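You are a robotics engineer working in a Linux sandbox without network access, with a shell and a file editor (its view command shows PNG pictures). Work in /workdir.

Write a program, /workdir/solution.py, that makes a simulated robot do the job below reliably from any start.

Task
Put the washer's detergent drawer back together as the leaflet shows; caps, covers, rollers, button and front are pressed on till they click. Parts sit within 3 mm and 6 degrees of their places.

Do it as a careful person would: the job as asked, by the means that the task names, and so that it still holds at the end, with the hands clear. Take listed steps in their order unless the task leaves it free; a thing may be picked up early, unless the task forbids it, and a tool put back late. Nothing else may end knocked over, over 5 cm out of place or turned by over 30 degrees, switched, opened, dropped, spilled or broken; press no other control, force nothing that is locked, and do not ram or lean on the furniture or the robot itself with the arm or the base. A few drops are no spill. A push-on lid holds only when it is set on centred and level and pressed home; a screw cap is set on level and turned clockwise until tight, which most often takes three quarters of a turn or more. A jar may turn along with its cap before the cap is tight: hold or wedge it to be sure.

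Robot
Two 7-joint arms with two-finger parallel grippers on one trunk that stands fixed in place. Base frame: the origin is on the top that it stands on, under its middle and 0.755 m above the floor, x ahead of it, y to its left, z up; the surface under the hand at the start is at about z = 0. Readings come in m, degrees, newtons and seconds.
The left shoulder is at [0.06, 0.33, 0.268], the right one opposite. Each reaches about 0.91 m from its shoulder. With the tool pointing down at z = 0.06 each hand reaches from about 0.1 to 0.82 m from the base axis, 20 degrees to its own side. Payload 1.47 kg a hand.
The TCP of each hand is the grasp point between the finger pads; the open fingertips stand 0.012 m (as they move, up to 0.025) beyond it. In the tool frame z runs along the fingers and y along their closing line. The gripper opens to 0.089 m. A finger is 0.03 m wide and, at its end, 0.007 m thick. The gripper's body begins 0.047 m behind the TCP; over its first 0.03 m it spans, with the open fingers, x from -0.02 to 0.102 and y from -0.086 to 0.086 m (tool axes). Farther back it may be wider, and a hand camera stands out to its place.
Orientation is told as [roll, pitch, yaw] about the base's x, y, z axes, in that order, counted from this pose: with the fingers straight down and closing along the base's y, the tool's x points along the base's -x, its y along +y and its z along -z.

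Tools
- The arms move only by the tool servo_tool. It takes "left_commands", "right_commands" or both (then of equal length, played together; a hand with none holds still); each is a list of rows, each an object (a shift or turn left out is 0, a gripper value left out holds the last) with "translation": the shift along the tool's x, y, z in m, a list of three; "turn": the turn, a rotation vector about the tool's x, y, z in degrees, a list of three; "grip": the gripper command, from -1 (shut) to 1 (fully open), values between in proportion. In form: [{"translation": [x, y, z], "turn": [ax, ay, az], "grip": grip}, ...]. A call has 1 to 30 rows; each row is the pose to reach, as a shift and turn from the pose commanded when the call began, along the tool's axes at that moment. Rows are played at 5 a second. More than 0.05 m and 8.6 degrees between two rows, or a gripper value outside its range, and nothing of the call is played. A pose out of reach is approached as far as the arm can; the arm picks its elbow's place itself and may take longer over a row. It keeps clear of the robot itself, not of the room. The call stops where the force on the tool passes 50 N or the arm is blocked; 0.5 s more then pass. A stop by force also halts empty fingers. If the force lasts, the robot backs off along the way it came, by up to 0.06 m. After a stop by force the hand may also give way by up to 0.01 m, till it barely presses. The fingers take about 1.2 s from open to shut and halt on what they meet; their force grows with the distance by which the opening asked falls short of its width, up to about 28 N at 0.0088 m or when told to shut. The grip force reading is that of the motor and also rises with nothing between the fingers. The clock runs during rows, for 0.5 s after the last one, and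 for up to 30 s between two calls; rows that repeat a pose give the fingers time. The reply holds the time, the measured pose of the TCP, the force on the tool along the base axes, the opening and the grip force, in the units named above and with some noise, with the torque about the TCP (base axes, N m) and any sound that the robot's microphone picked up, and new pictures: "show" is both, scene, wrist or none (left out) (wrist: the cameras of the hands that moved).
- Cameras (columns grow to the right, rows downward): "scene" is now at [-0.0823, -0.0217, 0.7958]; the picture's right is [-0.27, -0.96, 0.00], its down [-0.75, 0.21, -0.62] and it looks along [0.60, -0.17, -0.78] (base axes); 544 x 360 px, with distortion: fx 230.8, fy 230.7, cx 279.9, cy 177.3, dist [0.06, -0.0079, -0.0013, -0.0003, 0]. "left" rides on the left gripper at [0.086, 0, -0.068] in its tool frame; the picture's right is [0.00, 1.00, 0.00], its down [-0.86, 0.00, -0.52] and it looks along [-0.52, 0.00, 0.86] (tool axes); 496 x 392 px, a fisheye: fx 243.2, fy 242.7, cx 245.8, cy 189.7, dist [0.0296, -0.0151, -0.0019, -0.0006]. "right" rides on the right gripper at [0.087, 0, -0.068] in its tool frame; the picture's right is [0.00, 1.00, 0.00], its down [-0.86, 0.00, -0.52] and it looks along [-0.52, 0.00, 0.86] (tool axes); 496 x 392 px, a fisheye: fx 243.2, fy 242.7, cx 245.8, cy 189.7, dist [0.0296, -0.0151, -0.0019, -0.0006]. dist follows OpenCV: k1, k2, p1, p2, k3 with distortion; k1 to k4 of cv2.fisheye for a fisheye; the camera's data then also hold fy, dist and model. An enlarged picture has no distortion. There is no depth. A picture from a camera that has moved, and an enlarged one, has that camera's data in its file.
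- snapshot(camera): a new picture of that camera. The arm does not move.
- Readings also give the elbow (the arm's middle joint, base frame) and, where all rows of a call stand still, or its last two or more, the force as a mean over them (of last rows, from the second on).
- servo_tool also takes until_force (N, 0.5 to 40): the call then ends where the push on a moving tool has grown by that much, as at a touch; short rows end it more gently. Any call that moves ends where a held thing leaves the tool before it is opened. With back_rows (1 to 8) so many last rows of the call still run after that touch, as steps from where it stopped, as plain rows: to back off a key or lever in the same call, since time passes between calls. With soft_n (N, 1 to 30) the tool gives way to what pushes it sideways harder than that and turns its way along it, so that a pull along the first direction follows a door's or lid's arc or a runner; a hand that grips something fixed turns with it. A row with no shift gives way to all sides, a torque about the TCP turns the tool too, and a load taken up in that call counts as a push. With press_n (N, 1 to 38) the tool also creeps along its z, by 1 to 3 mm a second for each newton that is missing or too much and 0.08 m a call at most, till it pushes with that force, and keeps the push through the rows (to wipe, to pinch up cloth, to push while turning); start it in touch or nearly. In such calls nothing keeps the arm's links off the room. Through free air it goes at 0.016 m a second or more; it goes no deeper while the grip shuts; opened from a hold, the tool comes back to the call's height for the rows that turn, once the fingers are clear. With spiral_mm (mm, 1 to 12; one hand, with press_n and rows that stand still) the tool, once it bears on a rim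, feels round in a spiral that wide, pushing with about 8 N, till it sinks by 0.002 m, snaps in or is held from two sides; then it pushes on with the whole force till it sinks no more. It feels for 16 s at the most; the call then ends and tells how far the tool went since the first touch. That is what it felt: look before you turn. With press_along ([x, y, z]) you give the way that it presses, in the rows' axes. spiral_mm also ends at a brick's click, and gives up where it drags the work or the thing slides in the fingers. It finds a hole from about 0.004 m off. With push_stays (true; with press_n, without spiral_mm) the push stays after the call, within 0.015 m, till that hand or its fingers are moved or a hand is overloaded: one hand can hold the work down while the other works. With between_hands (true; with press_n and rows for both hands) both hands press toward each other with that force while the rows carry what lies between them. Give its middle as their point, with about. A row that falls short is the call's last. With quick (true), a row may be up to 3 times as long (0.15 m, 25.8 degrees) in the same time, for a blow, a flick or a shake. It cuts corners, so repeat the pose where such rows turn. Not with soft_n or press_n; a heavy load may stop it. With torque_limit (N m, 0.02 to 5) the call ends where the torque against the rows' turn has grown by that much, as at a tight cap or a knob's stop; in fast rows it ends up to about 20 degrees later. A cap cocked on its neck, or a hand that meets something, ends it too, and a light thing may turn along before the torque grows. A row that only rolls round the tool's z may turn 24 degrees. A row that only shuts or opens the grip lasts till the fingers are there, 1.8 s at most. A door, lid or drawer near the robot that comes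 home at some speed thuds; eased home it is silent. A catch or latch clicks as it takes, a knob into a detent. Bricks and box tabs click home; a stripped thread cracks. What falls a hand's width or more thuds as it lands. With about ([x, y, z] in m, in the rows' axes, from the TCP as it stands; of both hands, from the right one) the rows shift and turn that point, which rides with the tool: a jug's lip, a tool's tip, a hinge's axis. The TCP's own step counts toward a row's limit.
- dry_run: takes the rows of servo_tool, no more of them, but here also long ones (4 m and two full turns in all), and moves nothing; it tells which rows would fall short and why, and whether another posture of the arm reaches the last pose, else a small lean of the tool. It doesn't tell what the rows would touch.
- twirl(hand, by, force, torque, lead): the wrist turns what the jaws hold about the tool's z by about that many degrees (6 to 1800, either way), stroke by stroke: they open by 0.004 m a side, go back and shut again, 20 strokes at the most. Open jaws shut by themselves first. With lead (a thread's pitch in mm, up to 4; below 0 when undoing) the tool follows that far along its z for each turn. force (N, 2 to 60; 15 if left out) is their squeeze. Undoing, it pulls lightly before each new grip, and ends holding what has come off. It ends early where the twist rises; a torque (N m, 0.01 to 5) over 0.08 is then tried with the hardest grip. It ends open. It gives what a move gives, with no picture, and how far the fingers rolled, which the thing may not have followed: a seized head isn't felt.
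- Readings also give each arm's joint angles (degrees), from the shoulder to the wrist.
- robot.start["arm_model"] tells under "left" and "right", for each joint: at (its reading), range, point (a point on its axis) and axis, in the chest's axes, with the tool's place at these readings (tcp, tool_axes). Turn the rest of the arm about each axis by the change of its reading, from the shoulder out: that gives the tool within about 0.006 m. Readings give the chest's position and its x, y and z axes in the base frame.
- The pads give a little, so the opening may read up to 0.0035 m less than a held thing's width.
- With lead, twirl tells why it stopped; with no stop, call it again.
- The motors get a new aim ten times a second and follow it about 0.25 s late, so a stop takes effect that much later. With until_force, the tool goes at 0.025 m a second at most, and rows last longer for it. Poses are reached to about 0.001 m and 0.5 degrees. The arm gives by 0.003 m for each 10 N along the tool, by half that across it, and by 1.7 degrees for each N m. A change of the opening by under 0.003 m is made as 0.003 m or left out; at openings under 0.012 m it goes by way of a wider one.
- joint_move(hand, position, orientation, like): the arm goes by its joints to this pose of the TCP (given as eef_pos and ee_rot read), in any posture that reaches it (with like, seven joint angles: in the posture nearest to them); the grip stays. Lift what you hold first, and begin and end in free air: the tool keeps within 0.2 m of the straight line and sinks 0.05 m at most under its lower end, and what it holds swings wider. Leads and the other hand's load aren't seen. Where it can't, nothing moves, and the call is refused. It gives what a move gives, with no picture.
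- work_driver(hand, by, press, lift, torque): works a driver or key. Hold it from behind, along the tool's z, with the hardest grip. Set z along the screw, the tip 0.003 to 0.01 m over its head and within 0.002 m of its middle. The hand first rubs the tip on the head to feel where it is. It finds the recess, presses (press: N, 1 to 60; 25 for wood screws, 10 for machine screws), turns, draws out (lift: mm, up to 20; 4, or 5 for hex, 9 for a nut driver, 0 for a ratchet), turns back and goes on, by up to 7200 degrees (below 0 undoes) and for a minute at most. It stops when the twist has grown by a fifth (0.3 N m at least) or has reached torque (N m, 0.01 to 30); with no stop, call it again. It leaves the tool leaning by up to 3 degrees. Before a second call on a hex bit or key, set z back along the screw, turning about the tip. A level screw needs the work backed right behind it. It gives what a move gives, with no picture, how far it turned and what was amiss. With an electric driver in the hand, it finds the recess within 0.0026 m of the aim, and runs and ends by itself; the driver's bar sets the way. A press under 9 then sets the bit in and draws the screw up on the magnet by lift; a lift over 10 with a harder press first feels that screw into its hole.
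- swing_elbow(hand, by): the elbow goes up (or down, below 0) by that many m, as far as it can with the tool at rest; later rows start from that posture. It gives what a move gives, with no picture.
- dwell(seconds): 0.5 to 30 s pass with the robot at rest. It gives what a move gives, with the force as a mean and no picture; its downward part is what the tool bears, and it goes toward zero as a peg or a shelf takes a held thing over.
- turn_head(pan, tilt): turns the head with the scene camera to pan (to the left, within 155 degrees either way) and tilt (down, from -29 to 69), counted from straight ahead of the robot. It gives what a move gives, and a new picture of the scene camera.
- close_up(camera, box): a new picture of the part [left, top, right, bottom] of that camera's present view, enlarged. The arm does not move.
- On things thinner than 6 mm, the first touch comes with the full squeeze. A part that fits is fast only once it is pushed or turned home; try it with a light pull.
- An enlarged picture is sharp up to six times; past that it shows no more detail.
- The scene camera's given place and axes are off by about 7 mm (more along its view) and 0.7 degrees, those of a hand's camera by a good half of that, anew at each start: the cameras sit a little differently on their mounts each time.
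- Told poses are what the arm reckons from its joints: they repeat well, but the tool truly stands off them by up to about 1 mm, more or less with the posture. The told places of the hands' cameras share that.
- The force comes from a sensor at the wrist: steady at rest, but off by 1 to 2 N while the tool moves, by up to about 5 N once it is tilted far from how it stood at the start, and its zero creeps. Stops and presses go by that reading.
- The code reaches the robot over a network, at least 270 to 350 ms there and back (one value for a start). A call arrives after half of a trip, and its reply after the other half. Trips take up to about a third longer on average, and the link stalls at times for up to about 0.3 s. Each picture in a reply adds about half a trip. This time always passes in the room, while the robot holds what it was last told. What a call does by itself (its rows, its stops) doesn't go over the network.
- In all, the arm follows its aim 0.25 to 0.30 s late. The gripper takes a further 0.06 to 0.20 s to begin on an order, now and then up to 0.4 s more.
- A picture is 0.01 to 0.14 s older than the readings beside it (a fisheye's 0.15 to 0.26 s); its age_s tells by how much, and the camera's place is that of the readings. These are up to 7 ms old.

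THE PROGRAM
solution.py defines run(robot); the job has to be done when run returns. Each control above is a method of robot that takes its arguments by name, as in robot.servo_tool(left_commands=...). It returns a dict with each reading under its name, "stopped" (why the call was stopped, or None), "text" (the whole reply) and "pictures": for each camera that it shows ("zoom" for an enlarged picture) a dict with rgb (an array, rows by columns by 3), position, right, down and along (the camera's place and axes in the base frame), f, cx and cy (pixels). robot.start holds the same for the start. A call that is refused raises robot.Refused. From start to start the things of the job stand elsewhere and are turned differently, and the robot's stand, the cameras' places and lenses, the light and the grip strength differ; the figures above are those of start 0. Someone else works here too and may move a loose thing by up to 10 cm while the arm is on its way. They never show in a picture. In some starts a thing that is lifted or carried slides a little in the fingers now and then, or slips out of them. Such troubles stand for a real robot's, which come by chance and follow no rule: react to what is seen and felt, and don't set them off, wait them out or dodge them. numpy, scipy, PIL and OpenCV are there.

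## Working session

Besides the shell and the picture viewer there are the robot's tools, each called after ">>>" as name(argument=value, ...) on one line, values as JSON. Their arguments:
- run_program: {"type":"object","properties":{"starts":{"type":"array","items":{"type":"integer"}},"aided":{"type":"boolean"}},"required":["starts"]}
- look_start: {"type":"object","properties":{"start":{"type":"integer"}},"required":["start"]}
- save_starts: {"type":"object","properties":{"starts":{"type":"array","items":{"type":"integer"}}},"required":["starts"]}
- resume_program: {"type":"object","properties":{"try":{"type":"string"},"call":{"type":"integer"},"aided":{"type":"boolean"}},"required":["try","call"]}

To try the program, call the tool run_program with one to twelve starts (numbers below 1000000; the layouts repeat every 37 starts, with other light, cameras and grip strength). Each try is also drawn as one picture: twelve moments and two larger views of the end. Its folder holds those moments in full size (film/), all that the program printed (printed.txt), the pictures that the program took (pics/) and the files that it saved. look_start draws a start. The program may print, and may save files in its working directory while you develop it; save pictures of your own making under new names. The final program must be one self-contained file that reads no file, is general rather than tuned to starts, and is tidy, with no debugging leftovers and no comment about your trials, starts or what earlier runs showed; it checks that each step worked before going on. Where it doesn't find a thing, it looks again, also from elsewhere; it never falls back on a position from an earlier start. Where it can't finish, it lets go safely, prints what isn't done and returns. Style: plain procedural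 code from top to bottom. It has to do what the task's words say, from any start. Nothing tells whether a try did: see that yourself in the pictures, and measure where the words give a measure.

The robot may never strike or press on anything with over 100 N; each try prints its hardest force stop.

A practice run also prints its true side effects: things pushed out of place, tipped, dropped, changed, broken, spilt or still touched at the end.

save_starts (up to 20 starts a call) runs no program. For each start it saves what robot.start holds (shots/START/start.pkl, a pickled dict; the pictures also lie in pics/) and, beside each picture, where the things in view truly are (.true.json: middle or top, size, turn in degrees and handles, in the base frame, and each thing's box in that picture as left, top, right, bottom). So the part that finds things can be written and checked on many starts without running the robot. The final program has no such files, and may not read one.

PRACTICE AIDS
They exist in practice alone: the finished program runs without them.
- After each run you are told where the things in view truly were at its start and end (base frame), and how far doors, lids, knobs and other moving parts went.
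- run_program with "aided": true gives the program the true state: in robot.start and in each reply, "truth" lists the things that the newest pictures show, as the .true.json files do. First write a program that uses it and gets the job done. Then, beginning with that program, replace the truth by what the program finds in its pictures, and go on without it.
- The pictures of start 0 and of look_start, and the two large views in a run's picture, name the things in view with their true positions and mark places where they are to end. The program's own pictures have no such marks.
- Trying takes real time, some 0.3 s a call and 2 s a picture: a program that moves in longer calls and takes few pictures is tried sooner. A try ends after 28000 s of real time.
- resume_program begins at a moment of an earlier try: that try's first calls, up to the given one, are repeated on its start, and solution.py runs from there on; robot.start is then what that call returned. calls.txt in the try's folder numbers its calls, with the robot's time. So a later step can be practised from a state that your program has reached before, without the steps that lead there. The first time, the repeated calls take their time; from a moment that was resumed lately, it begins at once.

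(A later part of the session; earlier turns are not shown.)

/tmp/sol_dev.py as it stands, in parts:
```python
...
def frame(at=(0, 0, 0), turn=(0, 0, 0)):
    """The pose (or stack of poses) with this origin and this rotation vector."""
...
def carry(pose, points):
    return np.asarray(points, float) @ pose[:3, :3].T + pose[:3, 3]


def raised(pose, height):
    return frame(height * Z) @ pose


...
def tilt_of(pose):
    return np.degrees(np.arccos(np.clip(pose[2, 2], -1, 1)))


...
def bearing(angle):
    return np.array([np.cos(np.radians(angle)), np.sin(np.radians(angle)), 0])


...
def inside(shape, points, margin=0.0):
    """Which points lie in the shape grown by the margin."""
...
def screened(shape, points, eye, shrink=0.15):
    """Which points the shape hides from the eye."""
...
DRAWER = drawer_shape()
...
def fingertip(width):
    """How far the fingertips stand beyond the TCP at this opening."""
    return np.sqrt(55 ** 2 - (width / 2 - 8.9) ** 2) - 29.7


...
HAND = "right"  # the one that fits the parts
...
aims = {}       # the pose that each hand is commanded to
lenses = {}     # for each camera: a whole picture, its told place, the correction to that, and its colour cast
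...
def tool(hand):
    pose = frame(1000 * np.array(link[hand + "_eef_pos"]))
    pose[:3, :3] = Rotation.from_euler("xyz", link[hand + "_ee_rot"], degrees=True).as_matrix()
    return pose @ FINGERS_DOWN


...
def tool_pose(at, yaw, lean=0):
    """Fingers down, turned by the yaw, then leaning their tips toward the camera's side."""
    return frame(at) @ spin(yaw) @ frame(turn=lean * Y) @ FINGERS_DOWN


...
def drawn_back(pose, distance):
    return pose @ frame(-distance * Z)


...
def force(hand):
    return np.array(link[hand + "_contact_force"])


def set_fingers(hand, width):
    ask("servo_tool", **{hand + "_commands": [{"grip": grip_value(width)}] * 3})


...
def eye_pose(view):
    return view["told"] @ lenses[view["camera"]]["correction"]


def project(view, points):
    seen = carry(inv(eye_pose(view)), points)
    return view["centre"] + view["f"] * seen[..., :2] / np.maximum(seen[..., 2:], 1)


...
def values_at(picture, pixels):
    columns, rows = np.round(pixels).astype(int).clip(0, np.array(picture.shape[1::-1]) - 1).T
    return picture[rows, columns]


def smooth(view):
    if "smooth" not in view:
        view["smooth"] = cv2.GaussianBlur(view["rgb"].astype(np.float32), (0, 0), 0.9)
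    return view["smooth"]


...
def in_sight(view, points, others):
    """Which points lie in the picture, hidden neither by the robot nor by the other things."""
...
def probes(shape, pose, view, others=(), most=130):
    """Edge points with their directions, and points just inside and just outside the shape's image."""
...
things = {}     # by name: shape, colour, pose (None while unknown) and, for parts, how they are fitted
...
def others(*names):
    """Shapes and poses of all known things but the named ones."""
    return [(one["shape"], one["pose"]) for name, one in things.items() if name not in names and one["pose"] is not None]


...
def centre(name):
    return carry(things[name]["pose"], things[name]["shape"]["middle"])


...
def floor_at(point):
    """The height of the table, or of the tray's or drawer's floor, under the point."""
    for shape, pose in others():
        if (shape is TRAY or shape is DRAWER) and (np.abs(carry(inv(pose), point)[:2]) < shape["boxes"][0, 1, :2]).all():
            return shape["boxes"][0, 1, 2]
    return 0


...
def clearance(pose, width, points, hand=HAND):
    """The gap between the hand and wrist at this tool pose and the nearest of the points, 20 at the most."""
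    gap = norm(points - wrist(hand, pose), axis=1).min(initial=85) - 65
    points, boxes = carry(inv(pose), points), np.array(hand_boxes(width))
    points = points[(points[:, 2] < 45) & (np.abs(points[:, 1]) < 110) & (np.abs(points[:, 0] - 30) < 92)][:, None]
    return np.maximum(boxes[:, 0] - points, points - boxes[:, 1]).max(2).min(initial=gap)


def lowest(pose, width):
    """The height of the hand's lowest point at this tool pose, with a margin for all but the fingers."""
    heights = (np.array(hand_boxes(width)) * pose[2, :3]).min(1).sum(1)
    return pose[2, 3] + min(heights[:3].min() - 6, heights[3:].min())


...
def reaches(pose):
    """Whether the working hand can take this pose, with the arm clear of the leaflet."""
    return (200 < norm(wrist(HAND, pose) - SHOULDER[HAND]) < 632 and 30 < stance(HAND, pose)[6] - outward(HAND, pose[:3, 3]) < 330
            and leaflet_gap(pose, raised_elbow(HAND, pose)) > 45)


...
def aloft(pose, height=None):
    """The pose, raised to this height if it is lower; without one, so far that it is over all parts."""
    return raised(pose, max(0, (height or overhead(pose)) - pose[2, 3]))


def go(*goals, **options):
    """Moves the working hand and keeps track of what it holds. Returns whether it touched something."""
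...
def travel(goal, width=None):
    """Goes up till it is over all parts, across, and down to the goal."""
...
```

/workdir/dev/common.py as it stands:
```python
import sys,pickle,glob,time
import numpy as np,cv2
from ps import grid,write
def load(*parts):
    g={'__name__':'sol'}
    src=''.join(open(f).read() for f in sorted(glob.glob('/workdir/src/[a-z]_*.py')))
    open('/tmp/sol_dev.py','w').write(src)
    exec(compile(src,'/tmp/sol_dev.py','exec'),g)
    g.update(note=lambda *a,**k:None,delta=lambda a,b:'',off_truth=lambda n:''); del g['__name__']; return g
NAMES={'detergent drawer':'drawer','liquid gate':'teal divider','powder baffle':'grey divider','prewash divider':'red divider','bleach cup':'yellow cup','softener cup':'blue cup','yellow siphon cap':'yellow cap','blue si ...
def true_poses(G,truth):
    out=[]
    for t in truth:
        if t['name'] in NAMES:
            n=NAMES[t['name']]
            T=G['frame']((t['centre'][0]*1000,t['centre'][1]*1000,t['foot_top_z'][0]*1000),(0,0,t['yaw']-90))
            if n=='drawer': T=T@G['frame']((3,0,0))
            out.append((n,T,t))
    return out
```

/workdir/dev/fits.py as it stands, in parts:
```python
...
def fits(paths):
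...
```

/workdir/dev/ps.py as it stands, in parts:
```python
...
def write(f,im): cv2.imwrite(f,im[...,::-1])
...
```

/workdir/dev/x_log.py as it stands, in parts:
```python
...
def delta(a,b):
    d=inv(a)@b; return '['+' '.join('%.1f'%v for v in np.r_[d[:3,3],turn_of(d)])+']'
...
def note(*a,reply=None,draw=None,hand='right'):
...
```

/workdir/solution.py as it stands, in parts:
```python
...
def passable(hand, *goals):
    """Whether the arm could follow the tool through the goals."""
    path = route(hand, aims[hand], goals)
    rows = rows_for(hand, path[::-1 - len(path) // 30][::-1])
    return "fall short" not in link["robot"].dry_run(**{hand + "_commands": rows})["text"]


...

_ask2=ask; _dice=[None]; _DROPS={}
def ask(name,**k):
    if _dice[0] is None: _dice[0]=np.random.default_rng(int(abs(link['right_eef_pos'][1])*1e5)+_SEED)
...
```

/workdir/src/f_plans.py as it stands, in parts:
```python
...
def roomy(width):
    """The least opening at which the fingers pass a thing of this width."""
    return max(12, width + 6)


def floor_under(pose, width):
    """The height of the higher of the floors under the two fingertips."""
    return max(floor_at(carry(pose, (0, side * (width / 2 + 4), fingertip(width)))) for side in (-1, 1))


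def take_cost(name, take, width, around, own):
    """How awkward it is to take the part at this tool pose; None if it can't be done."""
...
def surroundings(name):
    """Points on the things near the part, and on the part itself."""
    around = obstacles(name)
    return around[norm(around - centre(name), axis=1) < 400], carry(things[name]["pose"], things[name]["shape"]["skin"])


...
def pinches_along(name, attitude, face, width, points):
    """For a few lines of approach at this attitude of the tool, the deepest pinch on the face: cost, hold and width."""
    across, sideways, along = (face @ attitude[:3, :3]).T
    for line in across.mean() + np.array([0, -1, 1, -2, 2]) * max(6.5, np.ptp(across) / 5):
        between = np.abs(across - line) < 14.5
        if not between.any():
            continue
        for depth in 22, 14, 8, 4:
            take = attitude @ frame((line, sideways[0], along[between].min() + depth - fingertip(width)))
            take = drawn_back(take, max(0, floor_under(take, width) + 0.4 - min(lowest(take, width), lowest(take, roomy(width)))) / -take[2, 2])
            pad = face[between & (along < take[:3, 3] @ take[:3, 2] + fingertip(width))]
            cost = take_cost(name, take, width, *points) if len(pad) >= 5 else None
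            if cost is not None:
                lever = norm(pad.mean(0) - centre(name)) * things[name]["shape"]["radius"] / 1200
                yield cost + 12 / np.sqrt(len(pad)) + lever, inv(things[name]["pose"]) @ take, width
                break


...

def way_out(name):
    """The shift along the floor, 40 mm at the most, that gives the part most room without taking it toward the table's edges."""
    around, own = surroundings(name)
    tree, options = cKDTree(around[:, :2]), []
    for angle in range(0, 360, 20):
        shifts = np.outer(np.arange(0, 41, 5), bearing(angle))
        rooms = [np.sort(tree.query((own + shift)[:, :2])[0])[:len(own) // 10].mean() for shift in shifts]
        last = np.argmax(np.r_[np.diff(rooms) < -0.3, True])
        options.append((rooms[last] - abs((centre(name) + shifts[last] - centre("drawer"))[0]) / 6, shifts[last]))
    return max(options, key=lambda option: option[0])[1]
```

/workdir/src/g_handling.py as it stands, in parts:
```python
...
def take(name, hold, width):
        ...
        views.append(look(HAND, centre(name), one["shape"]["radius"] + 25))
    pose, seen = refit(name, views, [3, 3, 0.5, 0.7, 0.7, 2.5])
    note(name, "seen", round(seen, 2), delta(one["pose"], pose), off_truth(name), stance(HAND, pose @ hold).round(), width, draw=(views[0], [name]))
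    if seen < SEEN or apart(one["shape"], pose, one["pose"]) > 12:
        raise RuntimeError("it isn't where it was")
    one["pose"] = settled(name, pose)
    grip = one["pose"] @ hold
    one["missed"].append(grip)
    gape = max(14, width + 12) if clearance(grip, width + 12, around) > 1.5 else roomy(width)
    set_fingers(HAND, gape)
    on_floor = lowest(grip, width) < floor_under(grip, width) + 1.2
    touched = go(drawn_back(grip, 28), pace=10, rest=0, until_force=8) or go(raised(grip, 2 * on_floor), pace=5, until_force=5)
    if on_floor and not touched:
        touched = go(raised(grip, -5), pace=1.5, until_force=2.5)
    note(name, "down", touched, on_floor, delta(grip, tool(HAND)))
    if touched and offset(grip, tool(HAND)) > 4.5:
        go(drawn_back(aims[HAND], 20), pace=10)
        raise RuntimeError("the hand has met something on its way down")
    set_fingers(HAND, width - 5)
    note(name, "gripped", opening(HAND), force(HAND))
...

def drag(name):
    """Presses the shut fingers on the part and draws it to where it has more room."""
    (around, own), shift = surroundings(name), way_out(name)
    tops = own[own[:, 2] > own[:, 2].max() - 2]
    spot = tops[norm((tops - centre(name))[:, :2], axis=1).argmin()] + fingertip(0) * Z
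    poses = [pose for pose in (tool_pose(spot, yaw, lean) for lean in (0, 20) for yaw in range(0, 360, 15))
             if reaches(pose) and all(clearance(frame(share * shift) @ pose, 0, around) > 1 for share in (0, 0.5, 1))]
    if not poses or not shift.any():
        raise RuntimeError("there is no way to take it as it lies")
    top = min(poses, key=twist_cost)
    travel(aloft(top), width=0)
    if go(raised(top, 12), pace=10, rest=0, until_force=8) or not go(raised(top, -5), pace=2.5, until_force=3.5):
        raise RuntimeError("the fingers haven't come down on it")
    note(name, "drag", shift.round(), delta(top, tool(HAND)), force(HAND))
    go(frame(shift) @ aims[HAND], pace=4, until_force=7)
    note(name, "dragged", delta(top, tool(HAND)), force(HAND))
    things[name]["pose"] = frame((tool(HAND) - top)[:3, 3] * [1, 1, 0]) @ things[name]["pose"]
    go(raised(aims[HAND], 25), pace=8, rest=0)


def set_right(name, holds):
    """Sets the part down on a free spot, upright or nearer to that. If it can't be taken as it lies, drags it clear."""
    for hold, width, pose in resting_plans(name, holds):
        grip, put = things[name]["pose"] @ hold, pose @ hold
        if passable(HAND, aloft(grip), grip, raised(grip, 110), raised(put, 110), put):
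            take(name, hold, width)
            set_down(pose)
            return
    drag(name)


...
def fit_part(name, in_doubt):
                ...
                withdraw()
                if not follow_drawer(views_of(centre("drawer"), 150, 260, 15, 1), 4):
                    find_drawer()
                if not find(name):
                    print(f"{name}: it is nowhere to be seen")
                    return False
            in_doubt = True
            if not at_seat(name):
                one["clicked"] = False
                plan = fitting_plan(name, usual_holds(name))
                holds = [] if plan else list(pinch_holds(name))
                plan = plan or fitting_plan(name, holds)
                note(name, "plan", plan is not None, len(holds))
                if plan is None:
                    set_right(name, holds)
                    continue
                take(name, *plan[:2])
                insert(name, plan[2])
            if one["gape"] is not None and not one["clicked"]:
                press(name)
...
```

View /workdir/dev/a.png

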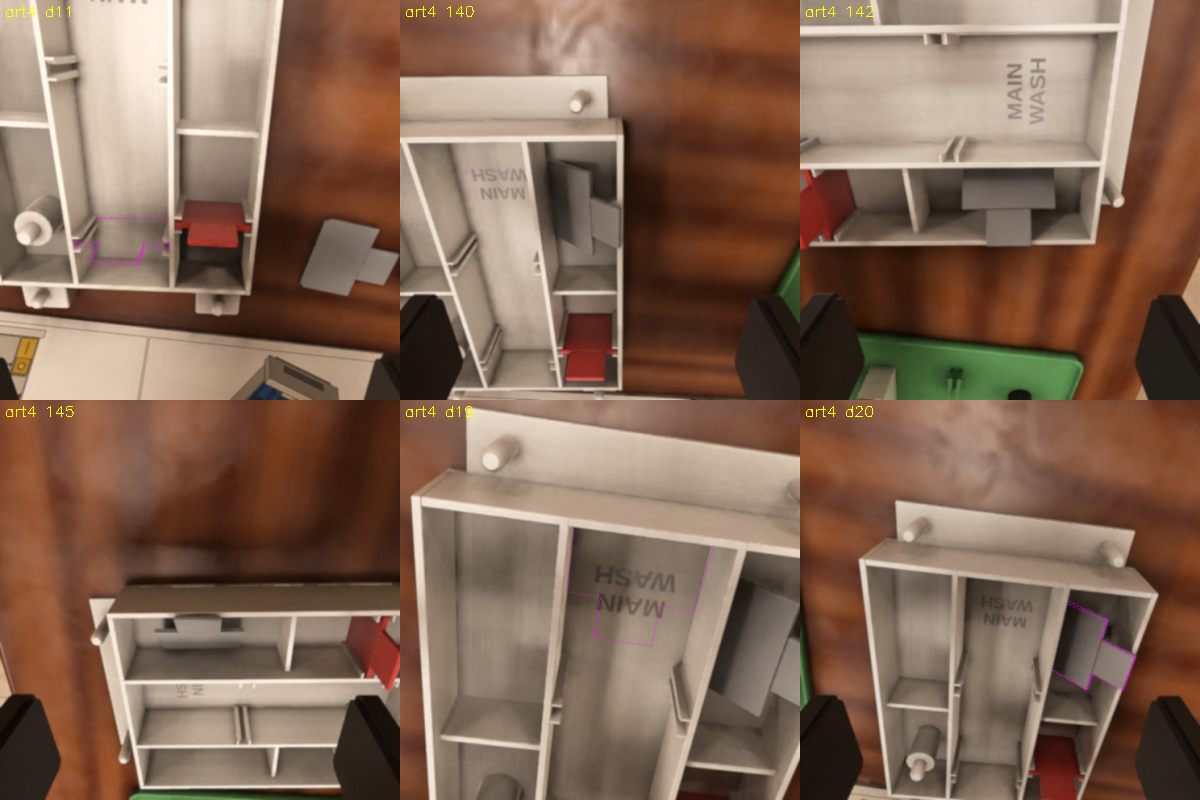

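```bash
cd /workdir/dev; cat > t_grey.py <<'E'
from fits import *
np.set_printoptions(suppress=True,precision=2,linewidth=200)
def feat(v,pts):
    c=values_at(smooth(v),project(v,pts))/(255*lenses[v['camera']]['white'])
    return np.c_[(c[:,2]-c[:,0])/c.max(1),(c[:,1]-c[:,0])/c.max(1),c.max(1)]
for p in sorted(glob.glob('/workdir/runs/02[67]*/calls.pkl')+glob.glob('/workdir/runs/030*/calls.pkl')):
    out={}
    for f in fits([p]):
        n=f['name']
        if n!='grey divider' or f['seen']<0.6: continue
        for v in f['views']:
            v['unknown']=np.ones(v['rgb'].shape[:2],np.uint8)
            inner=probes(things[n]['shape'],f['pose'],v,others(n))[2]
            if len(inner)<12: continue
            a=feat(v,inner)
            k=v['camera'][0]+('H' if f['held'] else 'D' if floor_at(f['pose'][:3,3])==4 else 'T')
            out.setdefault(k,[]).append(np.r_[np.percentile(a[:,0],[20,50]),np.median(a[:,2])])
            sk=carry(things['drawer']['pose'],DRAWER['skin']); sk=sk[(np.abs(DRAWER['skin'][:,:2])<[98,76]).all(1)][::7]
            sk=sk[in_sight(v,sk,others('drawer'))]; sk=sk[~screened(DRAWER,carry(inv(things['drawer']['pose']),sk),carry(inv(things['drawer']['pose']),eye_pose(v)[:3,3]))]
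            if len(sk)>100:
                a=feat(v,sk); a=a[a[:,2]<0.8]
                if len(a)>20: out.setdefault(v['camera'][0]+'drawer',[]).append(np.r_[np.percentile(a[:,0],[50,85]),np.median(a[:,2])])
    print(p.split('/')[-2][8:].ljust(3),' '.join('%s%s'%(k,np.array(out[k]).min(0) if 'drawer' not in k else np.array(out[k]).max(0)) for k in sorted(out) if k[0]=='r'))
E
python3 t_grey.py
```

```text
t14 rD[-0.11 -0.05  0.18] rT[-0.2  -0.1   0.13] rdrawer[-0.01  0.06  0.31]
t15 rD[-0.04 -0.01  0.28] rT[-0.1   0.02  0.25] rdrawer[-0.02  0.04  0.41]
t17 rD[-0.13 -0.04  0.36] rT[-0.19 -0.14  0.14] rdrawer[-0.02  0.04  0.42]
t20 rD[-0.1  -0.05  0.36] rH[-0.53  0.    0.46] rT[0.02 0.04 0.42] rdrawer[-0.02  0.02  0.58]
t21 rD[-0.07 -0.05  0.31] rT[-0.08  0.03  0.29] rdrawer[-0.01  0.05  0.47]
t22 rD[-0.04 -0.    0.28] rT[-0.04 -0.01  0.29] rdrawer[-0.    0.09  0.46]
t23 rD[-0.07 -0.04  0.31] rT[-0.09  0.03  0.28] rdrawer[-0.02  0.03  0.45]
t26 rD[-0.04  0.    0.37] rH[-0.25 -0.03  0.34] rT[0.04 0.06 0.45] rdrawer[-0.02  0.03  0.58]
t27 rD[-0.06  0.    0.31] rH[-0.26 -0.1   0.16] rT[0.04 0.07 0.43] rdrawer[-0.    0.05  0.54]
t28 rD[-0.12 -0.08  0.34] rH[-0.38 -0.18  0.18] rT[-0.11 -0.05  0.25] rdrawer[-0.05  0.02  0.47]
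t30 rD[-0.14 -0.08  0.35] rH[-0.68 -0.13  0.22] rT[-0.02  0.01  0.45] rdrawer[-0.04  0.01  0.59]
t32 rD[-0.13 -0.1   0.26] rH[-0.58 -0.13  0.17] rT[-0.03  0.01  0.27] rdrawer[-0.03  0.03  0.48]
t12 rD[-0.14 -0.08  0.35] rH[-0.7  -0.12  0.26] rT[0.   0.02 0.41] rdrawer[-0.04  0.01  0.58]
t17 rD[-0.09 -0.02  0.28] rH[-0.37 -0.21  0.11] rT[-0.18 -0.01  0.22] rdrawer[-0.03  0.03  0.38]
t4  rD[-0.02  0.01  0.37] rH[-0.15 -0.07  0.18] rT[-0.36 -0.07  0.25] rdrawer[-0.06  0.02  0.41]
t9  rT[-0.04 -0.01  0.24]
t12 rT[0.   0.02 0.43]
t13 rD[-0.02  0.01  0.46] rH[-0.1  -0.05  0.25] rT[-0.18  0.01  0.31] rdrawer[0.03 0.06 0.59]
t19 rD[-0.13 -0.07  0.24] rH[-0.21 -0.04  0.4 ] rT[-0.24  0.01  0.3 ] rdrawer[-0.02  0.04  0.52]
t25 rD[-0.01  0.02  0.37] rH[-0.11 -0.04  0.21] rT[-0.13 -0.03  0.27] rdrawer[-0.02  0.01  0.61]
t4  rD[-0.01  0.01  0.4 ] rH[-0.11 -0.07  0.21] rT[-0.2  -0.04  0.26] rdrawer[0.03 0.08 0.57]
t9  rD[-0.06  0.01  0.26] rH[-0.22 -0.03  0.17] rT[-0.01  0.04  0.26] rdrawer[-0.02  0.05  0.37]
```

```bash
cd /workdir/dev; cat t_cases.py; ls -la *.pkl /tmp/grab 2>/dev/null | head -30; ls *.py; for s in 13 19 25; do sed -n '/CHAOS/,$p' ../runs/030_start$s/log.txt | grep 'inspected\|set down\|seen \|swept\|gripped\|after' | cut -c1-170; done
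```

```text
from st import *
from multiprocessing import Pool
cases=pickle.load(open('cases.pkl','rb'))
def same(name,p,T):
    o=things[name]; sh=o['shape']; m=sh['middle']
    if norm(carry(p,m)-carry(T,m))>4: return False
    a=angle_between(p[:3,2],T[:3,2])
    if sh is ROLLER or o['repeat']==360: a=min(a,180-a)
    b=angle_between(p[:3,0],T[:3,0]) if o['repeat'] else 0
    return a<9 and min(b,180-b)<9
def one(i):
    c=cases[i]; restore(c); name=c['name']; V=fix(c['views']); rest=[without(v,others(name)) for v in V]; s=''; ok=0; t0=time.time()
    mid=carry(c['true'],things[name]['shape']['middle'])
    for first,h in (0,[12,34]),(1,[20,50]),(2,[8,42]):
        if first>=len(V): continue
        F=[e for e in search_tumbled(name,rest[first:]+rest[:first],h,(mid+[15,-10,0],70 if len(V)==3 else 200)) if possible(name,e[0],V)]
        good=max([e[1] for e in F if same(name,e[0],c['true'])],default=0); bad=max([e[1] for e in F if not same(name,e[0],c['true'])],default=0)
        s+=' %.2f/%.2f'%(good,bad); ok+=good>max(bad,0.4)
    return '%s %s tilt %d z %d:%s ok %d %.0fs'%(c['run'][-7:],name,tilt_of(c['true']),mid[2],s,ok,time.time()-t0),ok
if __name__=='__main__':
    idx=[i for i,c in enumerate(cases) if len(sys.argv)<2 or any(a in c['name'] for a in sys.argv[1:])]; tot=0
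    with Pool(2) as P:
        for s,ok in P.imap(one,idx): print(s,flush=True); tot+=ok
    print(tot,'of',3*len(idx))
-rw-r--r-- 1 agent agent 60596980 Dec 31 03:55 cases.pkl
-rw-r--r-- 1 agent agent      960 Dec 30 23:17 drawer_par.pkl
-rw-r--r-- 1 agent agent     1858 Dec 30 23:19 drawer_par2.pkl

/tmp/grab:
total 17428
drwxr-xr-x 2 agent agent     4096 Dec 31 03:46 .
drwxrwxrwt 9 root  root      4096 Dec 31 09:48 ..
-rw-r--r-- 1 agent agent  5945831 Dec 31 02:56 024_start16_right_way_round.pkl
-rw-r--r-- 1 agent agent 11889703 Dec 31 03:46 026_start17_recognise.pkl
calls.py
colstat.py
common.py
ds.py
dump.py
dump2.py
f2.py
f3.py
f4.py
f5.py
f6.py
fit_drawer.py
fits.py
grab.py
lib0.py
mk_cases.py
pfit.py
ps.py
rect.py
replay.py
rp.py
sheet.py
st.py
stats.py
sv.py
t3.py
t4.py
t5.py
t6.py
t7.py
t8.py
t_cases.py
t_det.py
t_det2.py
t_elbow.py
t_grey.py
t_plan.py
t_prop.py
t_prop2.py
t_rest.py
t_tumble.py
t_x.py
tri.py
unused.py
x_chaos.py
x_drop.py
x_dry.py
x_flat.py
x_log.py
x_stop.py
x_survey.py
50 130 red divider inspected [ 469. -225.   20.] 0.75 off [-0.6, -1.1, 0.5] yaw -1.3 tilt 79 <d6>
55 170 red divider seen 0.7 [0.2 0.8 0.4 -0.0 -0.3 0.2] off [-0.6, -1.1, 0.5] yaw -1.3 tilt 79 [ 530. -310.   32.   51.   21.   -0.  292.] 25.6 <d7>
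59 179 red divider gripped 26.0 [-1.5 -1.4  2.1]
74 204 red divider after 0.79 [-0.1 0.3 0.6 1.2 -0.4 -179.9] off [0.1, -1.0, 1.0] yaw -0.4 tilt 0 <d9>
78 212 grey divider seen 0.91 [0.5 -0.9 0.2 -0.4 -0.0 -1.2] off [-0.7, -0.2, 0.0] yaw 0.9 tilt 0 [ 517. -442.   71.   -0.   -0.    0.   88.] 3 <d10>
82 221 grey divider gripped 2.8 [-0.1  0.3  0.4]
95 248 grey divider inspected [ 517. -442.   20.] 0.76 off [-0.1, -0.9, -0.5] yaw 23.3 tilt 90 <d11>
99 282 grey divider seen 0.8 [-0.4 -0.2 0.7 0.0 -0.3 0.0] off [-0.1, -0.9, -0.5] yaw 23.3 tilt 90 [ 535. -443.   33.    1.   35.   -0.  179.] 54.3 <d12>
104 292 grey divider gripped 54.4 [-1.4 -1.3  5.1]
107 303 grey divider set down [0.8 -0.4 0.3 0.0 -0.3 -0.1] [ 570. -216.   60.  -26.   -4.    0.   99.] 29
120 328 grey divider inspected [ 572. -222.   20.] 0.61 off [-0.5, -1.1, 0.3] yaw 0.2 tilt 48 <d13>
125 368 grey divider seen 0.75 [0.5 -0.1 0.2 -0.1 -0.4 0.2] off [-0.5, -1.1, 0.3] yaw 0.2 tilt 48 [ 573. -217.   62.   15.    3.   -0.  280.] 25.6 <d14>
129 376 grey divider gripped 26.0 [-0.6 -0.8  1.4]
144 400 grey divider after 0.8 [-1.1 0.4 -0.0 0.1 0.4 -0.2] off [-0.1, -0.5, 0.1] yaw 0.2 tilt 0 <d16>
148 409 teal divider seen 0.87 [0.1 0.3 -0.8 -0.5 0.2 -0.4] off [-0.6, -1.0, 0.0] yaw 0.4 tilt 0 [ 515. -521.   70.   -0.    0.    0.   88.] 3 <d17>
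152 418 teal divider gripped 2.8 [ 0.  -0.5  1. ]
165 444 teal divider inspected [ 514. -522.   20.] 0.63 off [-0.2, -0.4, 0.0] yaw 0.1 tilt 0 <d18>
169 478 teal divider seen 0.87 [0.3 0.1 0.2 0.4 -0.3 -0.3] off [-0.2, -0.4, 0.0] yaw 0.1 tilt 0 [ 515. -521.   71.   -0.    0.    0.   88.] 3 <d19>
173 487 teal divider gripped 2.8 [-0.1 -0.8  0.7]
188 510 teal divider after 0.85 [0.4 0.4 -0.1 -0.7 -0.7 179.8] off [-0.9, -0.8, -0.3] yaw 0.3 tilt 0 <d21>
51 136 red divider inspected [ 468. -279.   20.] 0.07 ? <d6>
55 174 red divider swept [ 468. -279.   20.] [(0.39, [469.0, -465.0, 5.0]), (0.38, [469.0, -464.0, 5.0]), (0.38, [469.0, -465.0, 5.0]), (0.38, [469.0, -465.0, 5.0])]
62 219 red divider inspected [ 468. -464.   20.] 0.81 off [0.2, 0.7, 0.0] yaw 0.1 tilt 1 <d7>
66 244 red divider seen 0.85 [-0.2 -0.1 0.6 0.1 0.0 -0.2] off [0.2, 0.7, 0.0] yaw 0.1 tilt 1 [ 481. -466.   76.   -0.    0.    0.  174.] 25.6 <d8>
70 253 red divider gripped 26.0 [-0.2  0.4  0.1]
85 275 red divider after 0.71 [-0.1 0.3 -0.2 -0.9 -0.3 -179.7] off [0.3, 0.6, -0.0] yaw 0.2 tilt 0 <d10>
89 282 grey divider seen 0.82 [0.3 -0.0 -0.1 0.0 0.1 -0.3] off [0.2, 1.8, 0.0] yaw -0.3 tilt 0 [ 504. -548.   71.    0.    0.   -0.   85.] 3 <d11>
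93 291 grey divider gripped 2.7 [-0.4  0.2  0.1]
107 319 grey divider inspected [ 454. -226.   20.] 0.61 off [0.1, 1.6, 0.7] yaw -80.7 tilt 90 <d12>
111 355 grey divider seen 0.84 [-0.3 0.6 0.4 0.4 1.0 -0.2] off [0.1, 1.6, 0.7] yaw -80.7 tilt 90 [ 402. -232.   68.   -2.  -16.    0.  172.] 25.6 <d13>
115 364 grey divider gripped 26.0 [-0.2  0.4  0.8]
118 375 grey divider set down [-0.3 -0.2 0.2 -0.2 -0.1 -0.0] [ 570. -175.   65.  -46.    0.    0.  270.] 29
131 399 grey divider inspected [ 570. -188.   20.] 0.73 off [0.2, 1.2, -0.0] yaw 0.0 tilt 24 <d14>
135 435 grey divider seen 0.88 [0.5 0.1 0.4 0.1 -0.4 -0.3] off [0.2, 1.2, -0.0] yaw 0.0 tilt 24 [ 564. -208.   75.   24.   -0.    0.  180.] 3.0 <d15>
139 445 grey divider gripped 2.7 [-0.5  0.1  0.4]
154 469 grey divider after 0.73 [0.5 0.3 -0.9 0.4 -0.2 0.1] off [0.7, 1.2, -0.9] yaw 0.1 tilt 0 <d17>
159 479 teal divider seen 0.81 [0.3 0.2 0.2 0.2 0.2 -2.0] off [0.0, 0.7, 0.0] yaw 1.5 tilt 0 [ 498. -628.   71.    0.    0.   -0.   85.] 3 <d18>
163 488 teal divider gripped 2.7 [-1.  -0.1  0.5]
176 515 teal divider inspected [ 498. -628.   20.] 0.7 off [0.4, 0.8, 0.0] yaw -0.4 tilt 3 <d19>
180 549 teal divider seen 0.86 [-1.3 -0.4 0.1 0.0 2.9 -0.1] off [0.4, 0.8, 0.0] yaw -0.4 tilt 3 [ 494. -626.   71.   -0.   -3.    0.   86.] 3 <d20>
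184 558 teal divider gripped 2.7 [1.4 0.  0.7]
199 582 teal divider after 0.81 [0.8 -0.3 -0.5 -0.5 -0.2 179.7] off [0.5, 0.8, -0.3] yaw -0.2 tilt 0 <d22>
73 171 grey divider inspected [ 498. -504.   20.] 0.71 off [0.2, -1.0, 0.0] yaw -0.9 tilt 67 <d9>
77 214 grey divider seen 0.82 [0.0 0.1 -0.3 -0.2 0.2 0.2] off [0.2, -1.0, 0.0] yaw -0.9 tilt 67 [ 540. -506.   31.    3.   15.   -0.  169.] 54.3 <d10>
82 225 grey divider gripped 54.4 [-0.3  3.   3. ]
85 235 grey divider set down [-0.1 -1.1 0.5 -0.2 0.0 -0.1] [ 576. -261.   60.  -23.    1.    0.   87.] 29
98 260 grey divider inspected [ 575. -272.   20.] 0.62 off [-0.6, -1.6, 0.4] yaw 0.3 tilt 48 <d11>
103 300 grey divider seen 0.75 [0.5 -0.5 -0.3 -0.0 -0.6 -0.0] off [-0.6, -1.6, 0.4] yaw 0.3 tilt 48 [ 564. -266.   62.   16.   -1.    0.  266.] 25.6 <d12>
107 308 grey divider gripped 25.9 [0.2 0.6 0.2]
122 332 grey divider after 0.77 [-0.8 0.3 -0.2 0.3 1.1 -0.4] off [-1.2, -0.8, -0.4] yaw -0.7 tilt 0 <d14>
126 340 teal divider seen 0.88 [0.1 0.2 -0.6 -0.3 -0.2 -0.6] off [-0.1, -1.2, 0.0] yaw 0.5 tilt 0 [ 507. -583.   70.   -0.   -0.    0.   96.] 3 <d15>
130 349 teal divider gripped 2.9 [ 1.1  0.1 -0.1]
144 377 teal divider inspected [ 524. -440.   20.] 0.62 off [-0.6, -1.4, 0.4] yaw -7.2 tilt 70 <d16>
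148 414 teal divider seen 0.84 [0.0 0.4 -0.6 0.6 -0.9 0.1] off [-0.6, -1.4, 0.4] yaw -7.2 tilt 70 [ 566. -487.   49.    0.   36.   -0.  175.] 25.6 <d17>
152 423 teal divider gripped 25.9 [-1.3  1.2 -1.1]
167 446 teal divider after 0.8 [0.9 0.1 -0.9 1.2 0.7 -179.8] off [-0.2, -1.0, -1.2] yaw 0.2 tilt 0 <d19>
```

```bash
cd /workdir/dev; cat mk_cases.py; cat replay.py | head -40
```

```text
from st import *
out={}
for f in('016_start4','016_start8'): out.update(pickle.load(open(f'/tmp/tumble_{f}.pkl','rb'))[2])
cases=[]
for r in sorted({r for r,k in out}):
    D=pickle.load(open(f'../runs/{r}/drop.pkl','rb'))
    poses=dict(D['poses'])
    for k,t in D['truth'].items():
        if t['name']=='detergent drawer': poses['drawer']=true_poses(G,[t])[0][1]
    mine=[];used=set()
    for (rr,k),p in out.items():
        if rr!=r: continue
        n=[d for d in D['dropped'] if NAMES[k[0]] in d and d not in used]
        if not n: continue
        n=n[0]; used.add(n); sh=parts_in_order()[n]['shape']
        if norm(carry(p,sh['middle'])-np.array(k[1])*1000)<5: poses[n]=p; mine.append((n,k,p))
        else: print('bad',r,n)
    for n,k,p in mine:
        if len(D['views'][k])==3: cases.append(dict(run=r,name=n,true=p,views=[{x:v[x] for x in('rgb','f','centre','told','camera','robot')} for v in D['views'][k]],poses=dict(poses,**{n:None}),lenses={c:{x:l[x] for x in('correction','white')} for c,l in D['lenses'].items()}))
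for f in grabbed('026_start17','recognise'):
    if f['args'][0]=='grey divider' and f['call'] in(72,76): cases.append(dict(run='026_start17',name='grey divider',true=pickle.load(open('/tmp/T17.pkl','rb')),views=f['args'][1],poses=f['poses'],lenses=f['lenses']))
pickle.dump(cases,open('/workdir/dev/cases.pkl','wb')); print([(c['name'],round(tilt_of(c['true']))) for c in cases])
import sys,os,pickle
run=sys.argv[1]; d='/workdir/runs/'+run
start,calls=pickle.load(open(d+'/calls.pkl','rb'))[:2]
class R:
    class Refused(Exception): pass
    def __init__(s): s.start=start; s.i=0
    def dry_run(s,**k): return {'text':'every row is in reach'}
    def __getattr__(s,n):
        def f(**k):
            c=calls[s.i]; s.i+=1; assert c[0]==n,(s.i,c[0],n); return c[2]
        return f
src=open(d+'/solution.py').read().split('# ---- development only')[0]+open('/workdir/dev/x_log.py').read()
os.makedirs('/tmp/rp/'+run,exist_ok=True); os.chdir('/tmp/rp/'+run)
g={}; exec(compile(src,'sol','exec'),g); g['run'](R())
```

```bash
cd /workdir/dev; cat >> x_log.py <<'E'
_RECS=[]
_recognise=recognise
def recognise(name,views,within,sure):
    state=dict(call=len(_CALLS),name=name,within=within,sure=sure,views=[{k:v[k] for k in('rgb','f','centre','told','camera','robot')} for v in views],
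          lenses={c:{k:l[k].copy() for k in('correction','white','place')} for c,l in lenses.items()},poses={n:t['pose'] for n,t in things.items()},fitted={n:t['fitted'] for n,t in things.items()})
    pose,seen=_recognise(name,views,within,sure)
    if sure>0.8:
        _RECS.append(dict(state,pose=pose,seen=seen,truth=dict(_TRUTH))); _pickle.dump(_RECS,open('recs.pkl','wb'))
    return pose,seen
E
cat > replay2.py <<'E'
"""replays a run's own program with the present x_log -> /tmp/rp/run/recs.pkl"""
import sys,os,pickle
run=sys.argv[1]; d='/workdir/runs/'+run
start,calls=pickle.load(open(d+'/calls.pkl','rb'))[:2]
order=[l.split()[-1] for l in open(d+'/calls.txt') if l[0].isdigit()]
class Done(BaseException): pass
class R:
    class Refused(Exception): pass
    def __init__(s): s.start=start; s.i=0; s.j=0
    def dry_run(s,**k):
        s.j+=1; return {'text':'fall short' if s.j<len(order) and order[s.j]=='dry_run' else 'ok'}
    def __getattr__(s,n):
        def f(**k):
            if s.i>=len(calls) or calls[s.i][0]!=n: print(run,'ends at',s.i,'of',len(calls)); raise Done
            c=calls[s.i]; s.i+=1; s.j+=1
            if isinstance(c[2],tuple): raise R.Refused(*c[2])
            return c[2]
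        return f
full=open(d+'/solution.py').read()
src=full.split('# ---- development only')[0]+open('/workdir/dev/x_log.py').read()+(full[full.index('\n_ask2=ask'):] if '_ask2=ask' in full else '')
os.makedirs('/tmp/rp/'+run,exist_ok=True); os.chdir('/tmp/rp/'+run)
g={'print':lambda *a:None}; exec(compile(src,'sol','exec'),g)
try: g['run'](R())
except Done: pass
print(run,len(g['_RECS']))
E
(for r in 030_start4 030_start13 030_start19 030_start25 030_start12 027_start17 027_start4 027_start12 027_start9; do echo $r; done) | timeout 570 xargs -P2 -n1 python3 replay2.py
```

```text
030_start13 4
030_start19 5
```

```bash
cd /workdir/dev; pkill -f replay2; ls -la /tmp/rp/030*/recs.pkl; tail -n1 /tmp/rp/030*/log.txt | cut -c1-100; export OMP_NUM_THREADS=1 OPENBLAS_NUM_THREADS=1; nohup sh -c '(for r in 030_start4 030_start25 027_start17 027_start4 027_start12 030_start12 027_start9; do echo $r; done) | xargs -P2 -n1 python3 replay2.py' > /tmp/replay2.out 2>&1 &
```

```text
-rw-r--r-- 1 agent agent  8923860 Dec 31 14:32 /tmp/rp/030_start13/recs.pkl
-rw-r--r-- 1 agent agent 11153160 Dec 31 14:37 /tmp/rp/030_start19/recs.pkl
-rw-r--r-- 1 agent agent  2233298 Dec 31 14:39 /tmp/rp/030_start25/recs.pkl
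-rw-r--r-- 1 agent agent 22301882 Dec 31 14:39 /tmp/rp/030_start4/recs.pkl
==> /tmp/rp/030_start13/log.txt <==
188 510 teal divider after 0.85 [0.4 0.4 -0.1 -0.7 -0.7 179.8] off [-0.9, -0.8, -0.3] yaw 0.3 tilt 0

==> /tmp/rp/030_start19/log.txt <==
199 582 teal divider after 0.81 [0.8 -0.3 -0.5 -0.5 -0.2 179.7] off [0.5, 0.8, -0.3] yaw -0.2 tilt 0

==> /tmp/rp/030_start25/log.txt <==
91 246 drawer 0.84 [-0.0 -0.4 0.2 0.0 0.1 0.0]

==> /tmp/rp/030_start4/log.txt <==
250 890 drawer 0.86 [0.1 -0.3 0.1 0.0 -0.1 0.0]
```

```bash
cd /workdir; python3 - <<'E'
def sub(p,a,b,n=1):
    s=open('src/'+p).read(); assert s.count(a)==n,(p,a,s.count(a))
    open('src/'+p,'w').write(s.replace(a,b))
s=open('src/f_plans.py').read()
s=s[:s.index('def way_out')]+'''def ways_out(name):
    """Shifts along the floor that push the part into nothing, first those that take it away from tall things and the table's edges."""
    around, own = surroundings(name)
    tree, options = cKDTree(around[around[:, 2] > min(own[:, 2].max(), 42) - 8, :2]), []
    for angle in range(0, 360, 20):
        shifts = np.outer(np.arange(0, 41, 10), bearing(angle))
        sunk = [sum(inside(shape, carry(inv(pose), own[::2] + shift), -0.5).sum() for shape, pose in others(name)) for shift in shifts]
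        for shift in shifts[np.maximum.accumulate(sunk) <= sunk[0] + 2][1:]:
            room = np.sort(tree.query((own + shift)[:, :2])[0])[:len(own) // 10].mean()
            options.append((abs((centre(name) + shift - centre("drawer"))[0]) / 6 - room, shift))
    return [shift for _, shift in sorted(options, key=lambda option: option[0])]


def dragging_plan(name):
    """The tool pose at which the shut fingers bear on the part, and the shift by which to draw it. None if there is none."""
    around, own = surroundings(name)
    tops = own[np.argsort(norm((own - centre(name))[:, :2], axis=1))[:len(own) // 6]]
    poses = [tool_pose(np.r_[centre(name)[:2], tops[:, 2].max() + fingertip(0)], yaw) for yaw in range(0, 360, 15)]
    poses = sorted((pose for pose in poses if reaches(pose) and clearance(pose, 0, around) > 1), key=twist_cost)
    return next(((pose, shift) for shift in ways_out(name) for pose in poses
                 if all(clearance(frame(share * shift) @ pose, 0, around) > 1 for share in (0.5, 1))), None)
'''
open('src/f_plans.py','w').write(s)
s=open('src/g_handling.py').read()
s=s[:s.index('def drag(')]+'''def drag(name):
    """Presses the shut fingers on the part and draws it to where it has more room. Returns whether there is a way to do that."""
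    one, plan = things[name], dragging_plan(name)
    if plan is None:
        return False
    top, shift = plan
    one["missed"].clear()
    travel(aloft(top), width=0)
    if go(raised(top, 15), pace=10, rest=0, until_force=8) or not go(raised(top, -10), pace=2.5, until_force=3.5):
        raise RuntimeError("the fingers haven't come down on it")
    note(name, "drag", shift.round(), delta(top, tool(HAND)), force(HAND))
    go(frame(shift) @ aims[HAND], pace=4, until_force=7)
    note(name, "dragged", delta(top, tool(HAND)), force(HAND))
    one["pose"] = frame((tool(HAND) - top)[:3, 3] * [1, 1, 0]) @ one["pose"]
    go(raised(aims[HAND], 25), pace=8, rest=0)
    return True


'''+s[s.index('def set_right'):]
open('src/g_handling.py','w').write(s)
sub('g_handling.py','''    drag(name)

''','''    if not drag(name):
        raise RuntimeError("there is no way to take it as it lies")

''')
sub('g_handling.py','''                one["clicked"] = False
''','''                one["clicked"] = False
                if len(one["missed"]) > 1 and tilt_of(one["pose"]) > 5 and drag(name):
                    continue
''')
sub('g_handling.py','''    gape = max(14, width + 12) if clearance(grip, width + 12, around) > 1.5 else roomy(width)
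    set_fingers(HAND, gape)
    on_floor = lowest(grip, width) < floor_under(grip, width) + 1.2
''','''    gape, floor = max(14, width + 12), floor_under(grip, width)
    if clearance(grip, gape, around) < 1.5 or lowest(grip, gape) < floor:
        gape = roomy(width)
    set_fingers(HAND, gape)
    on_floor = min(lowest(grip, width), lowest(grip, gape)) < floor + 1.2
''')
sub('f_plans.py','''            take = drawn_back(take, max(0, floor_under(take, width) + 0.4 - min(lowest(take, width), lowest(take, roomy(width)))) / -take[2, 2])
            pad = face[between & (along < take[:3, 3] @ take[:3, 2] + fingertip(width))]
            cost = take_cost(name, take, width, *points) if len(pad) >= 5 else None
            if cost is not None:
                lever = norm(pad.mean(0) - centre(name)) * things[name]["shape"]["radius"] / 1200
                yield cost + 12 / np.sqrt(len(pad)) + lever, inv(things[name]["pose"]) @ take, width
''','''            sunk = max(0, floor_under(take, width) + 0.4 - min(lowest(take, width), lowest(take, roomy(width)))) / -take[2, 2]
            take, bite = drawn_back(take, sunk), depth - sunk
            pad = face[between & (along < along[between].min() + bite)]
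            cost = take_cost(name, take, width, *points) if len(pad) >= 5 and bite > 1.9 else None
            if cost is not None:
                lever = norm(pad.mean(0) - centre(name)) * things[name]["shape"]["radius"] / 1200
                yield cost + 12 / np.sqrt(len(pad)) + lever + max(0, 6 - bite) / 2, inv(things[name]["pose"]) @ take, width
''')
E
cat /tmp/replay2.out; grep -n "def pinches_along" -A22 src/f_plans.py | head -5
```

```text
71:def pinches_along(name, attitude, face, width, points):
72-    """For a few lines of approach at this attitude of the tool, the deepest pinch on the face: cost, hold and width."""
73-    across, sideways, along = (face @ attitude[:3, :3]).T
74-    for line in across.mean() + np.array([0, -1, 1, -2, 2]) * max(6.5, np.ptp(across) / 5):
75-        between = np.abs(across - line) < 14.5
```

```bash
sleep 560; cat /tmp/replay2.out
```

```text
030_start25 3
030_start4 11
```

```bash
cd /workdir; ls; ls src dev; wc -l src/*; pgrep -af python; cat /tmp/replay2.out | tail -20
```

```text
__pycache__
dev
pics
runs
shots
solution.py
src
start0
dev:
__pycache__
a.png
b.png
build.sh
calls.py
cases.pkl
colstat.py
common.py
drawer_par.pkl
drawer_par2.pkl
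ds.py
dump.py
dump2.py
f2.py
f3.py
f4.py
f5.py
f6.py
final.sh
fit_drawer.py
fits.py
grab.py
lib0.py
mk_cases.py
pfit.py
ps.py
rect.py
replay.py
replay2.py
rp.py
scenes.png
sheet.py
st.py
stats.py
sv.py
t3.py
t4.py
t5.py
t6.py
t7.py
t8.py
t_cases.py
t_det.py
t_det2.py
t_elbow.py
t_grey.py
t_plan.py
t_prop.py
t_prop2.py
t_rest.py
t_tumble.py
t_x.py
tri.py
unused.py
x_chaos.py
x_drop.py
x_dry.py
x_flat.py
x_log.py
x_stop.py
x_survey.py

src:
a_shapes.py
b_arms.py
c_vision.py
d_things.py
e_finding.py
f_plans.py
g_handling.py
h_leaflet.py
z_run.py
  212 src/a_shapes.py
  216 src/b_arms.py
  290 src/c_vision.py
  210 src/d_things.py
  285 src/e_finding.py
  221 src/f_plans.py
  264 src/g_handling.py
  113 src/h_leaflet.py
   40 src/z_run.py
 1851 total
8987 sh -c (for r in 030_start4 030_start25 027_start17 027_start4 027_start12 030_start12 027_start9; do echo $r; done) | xargs -P2 -n1 python3 replay2.py
8993 xargs -P2 -n1 python3 replay2.py
030_start25 3
030_start4 11
```

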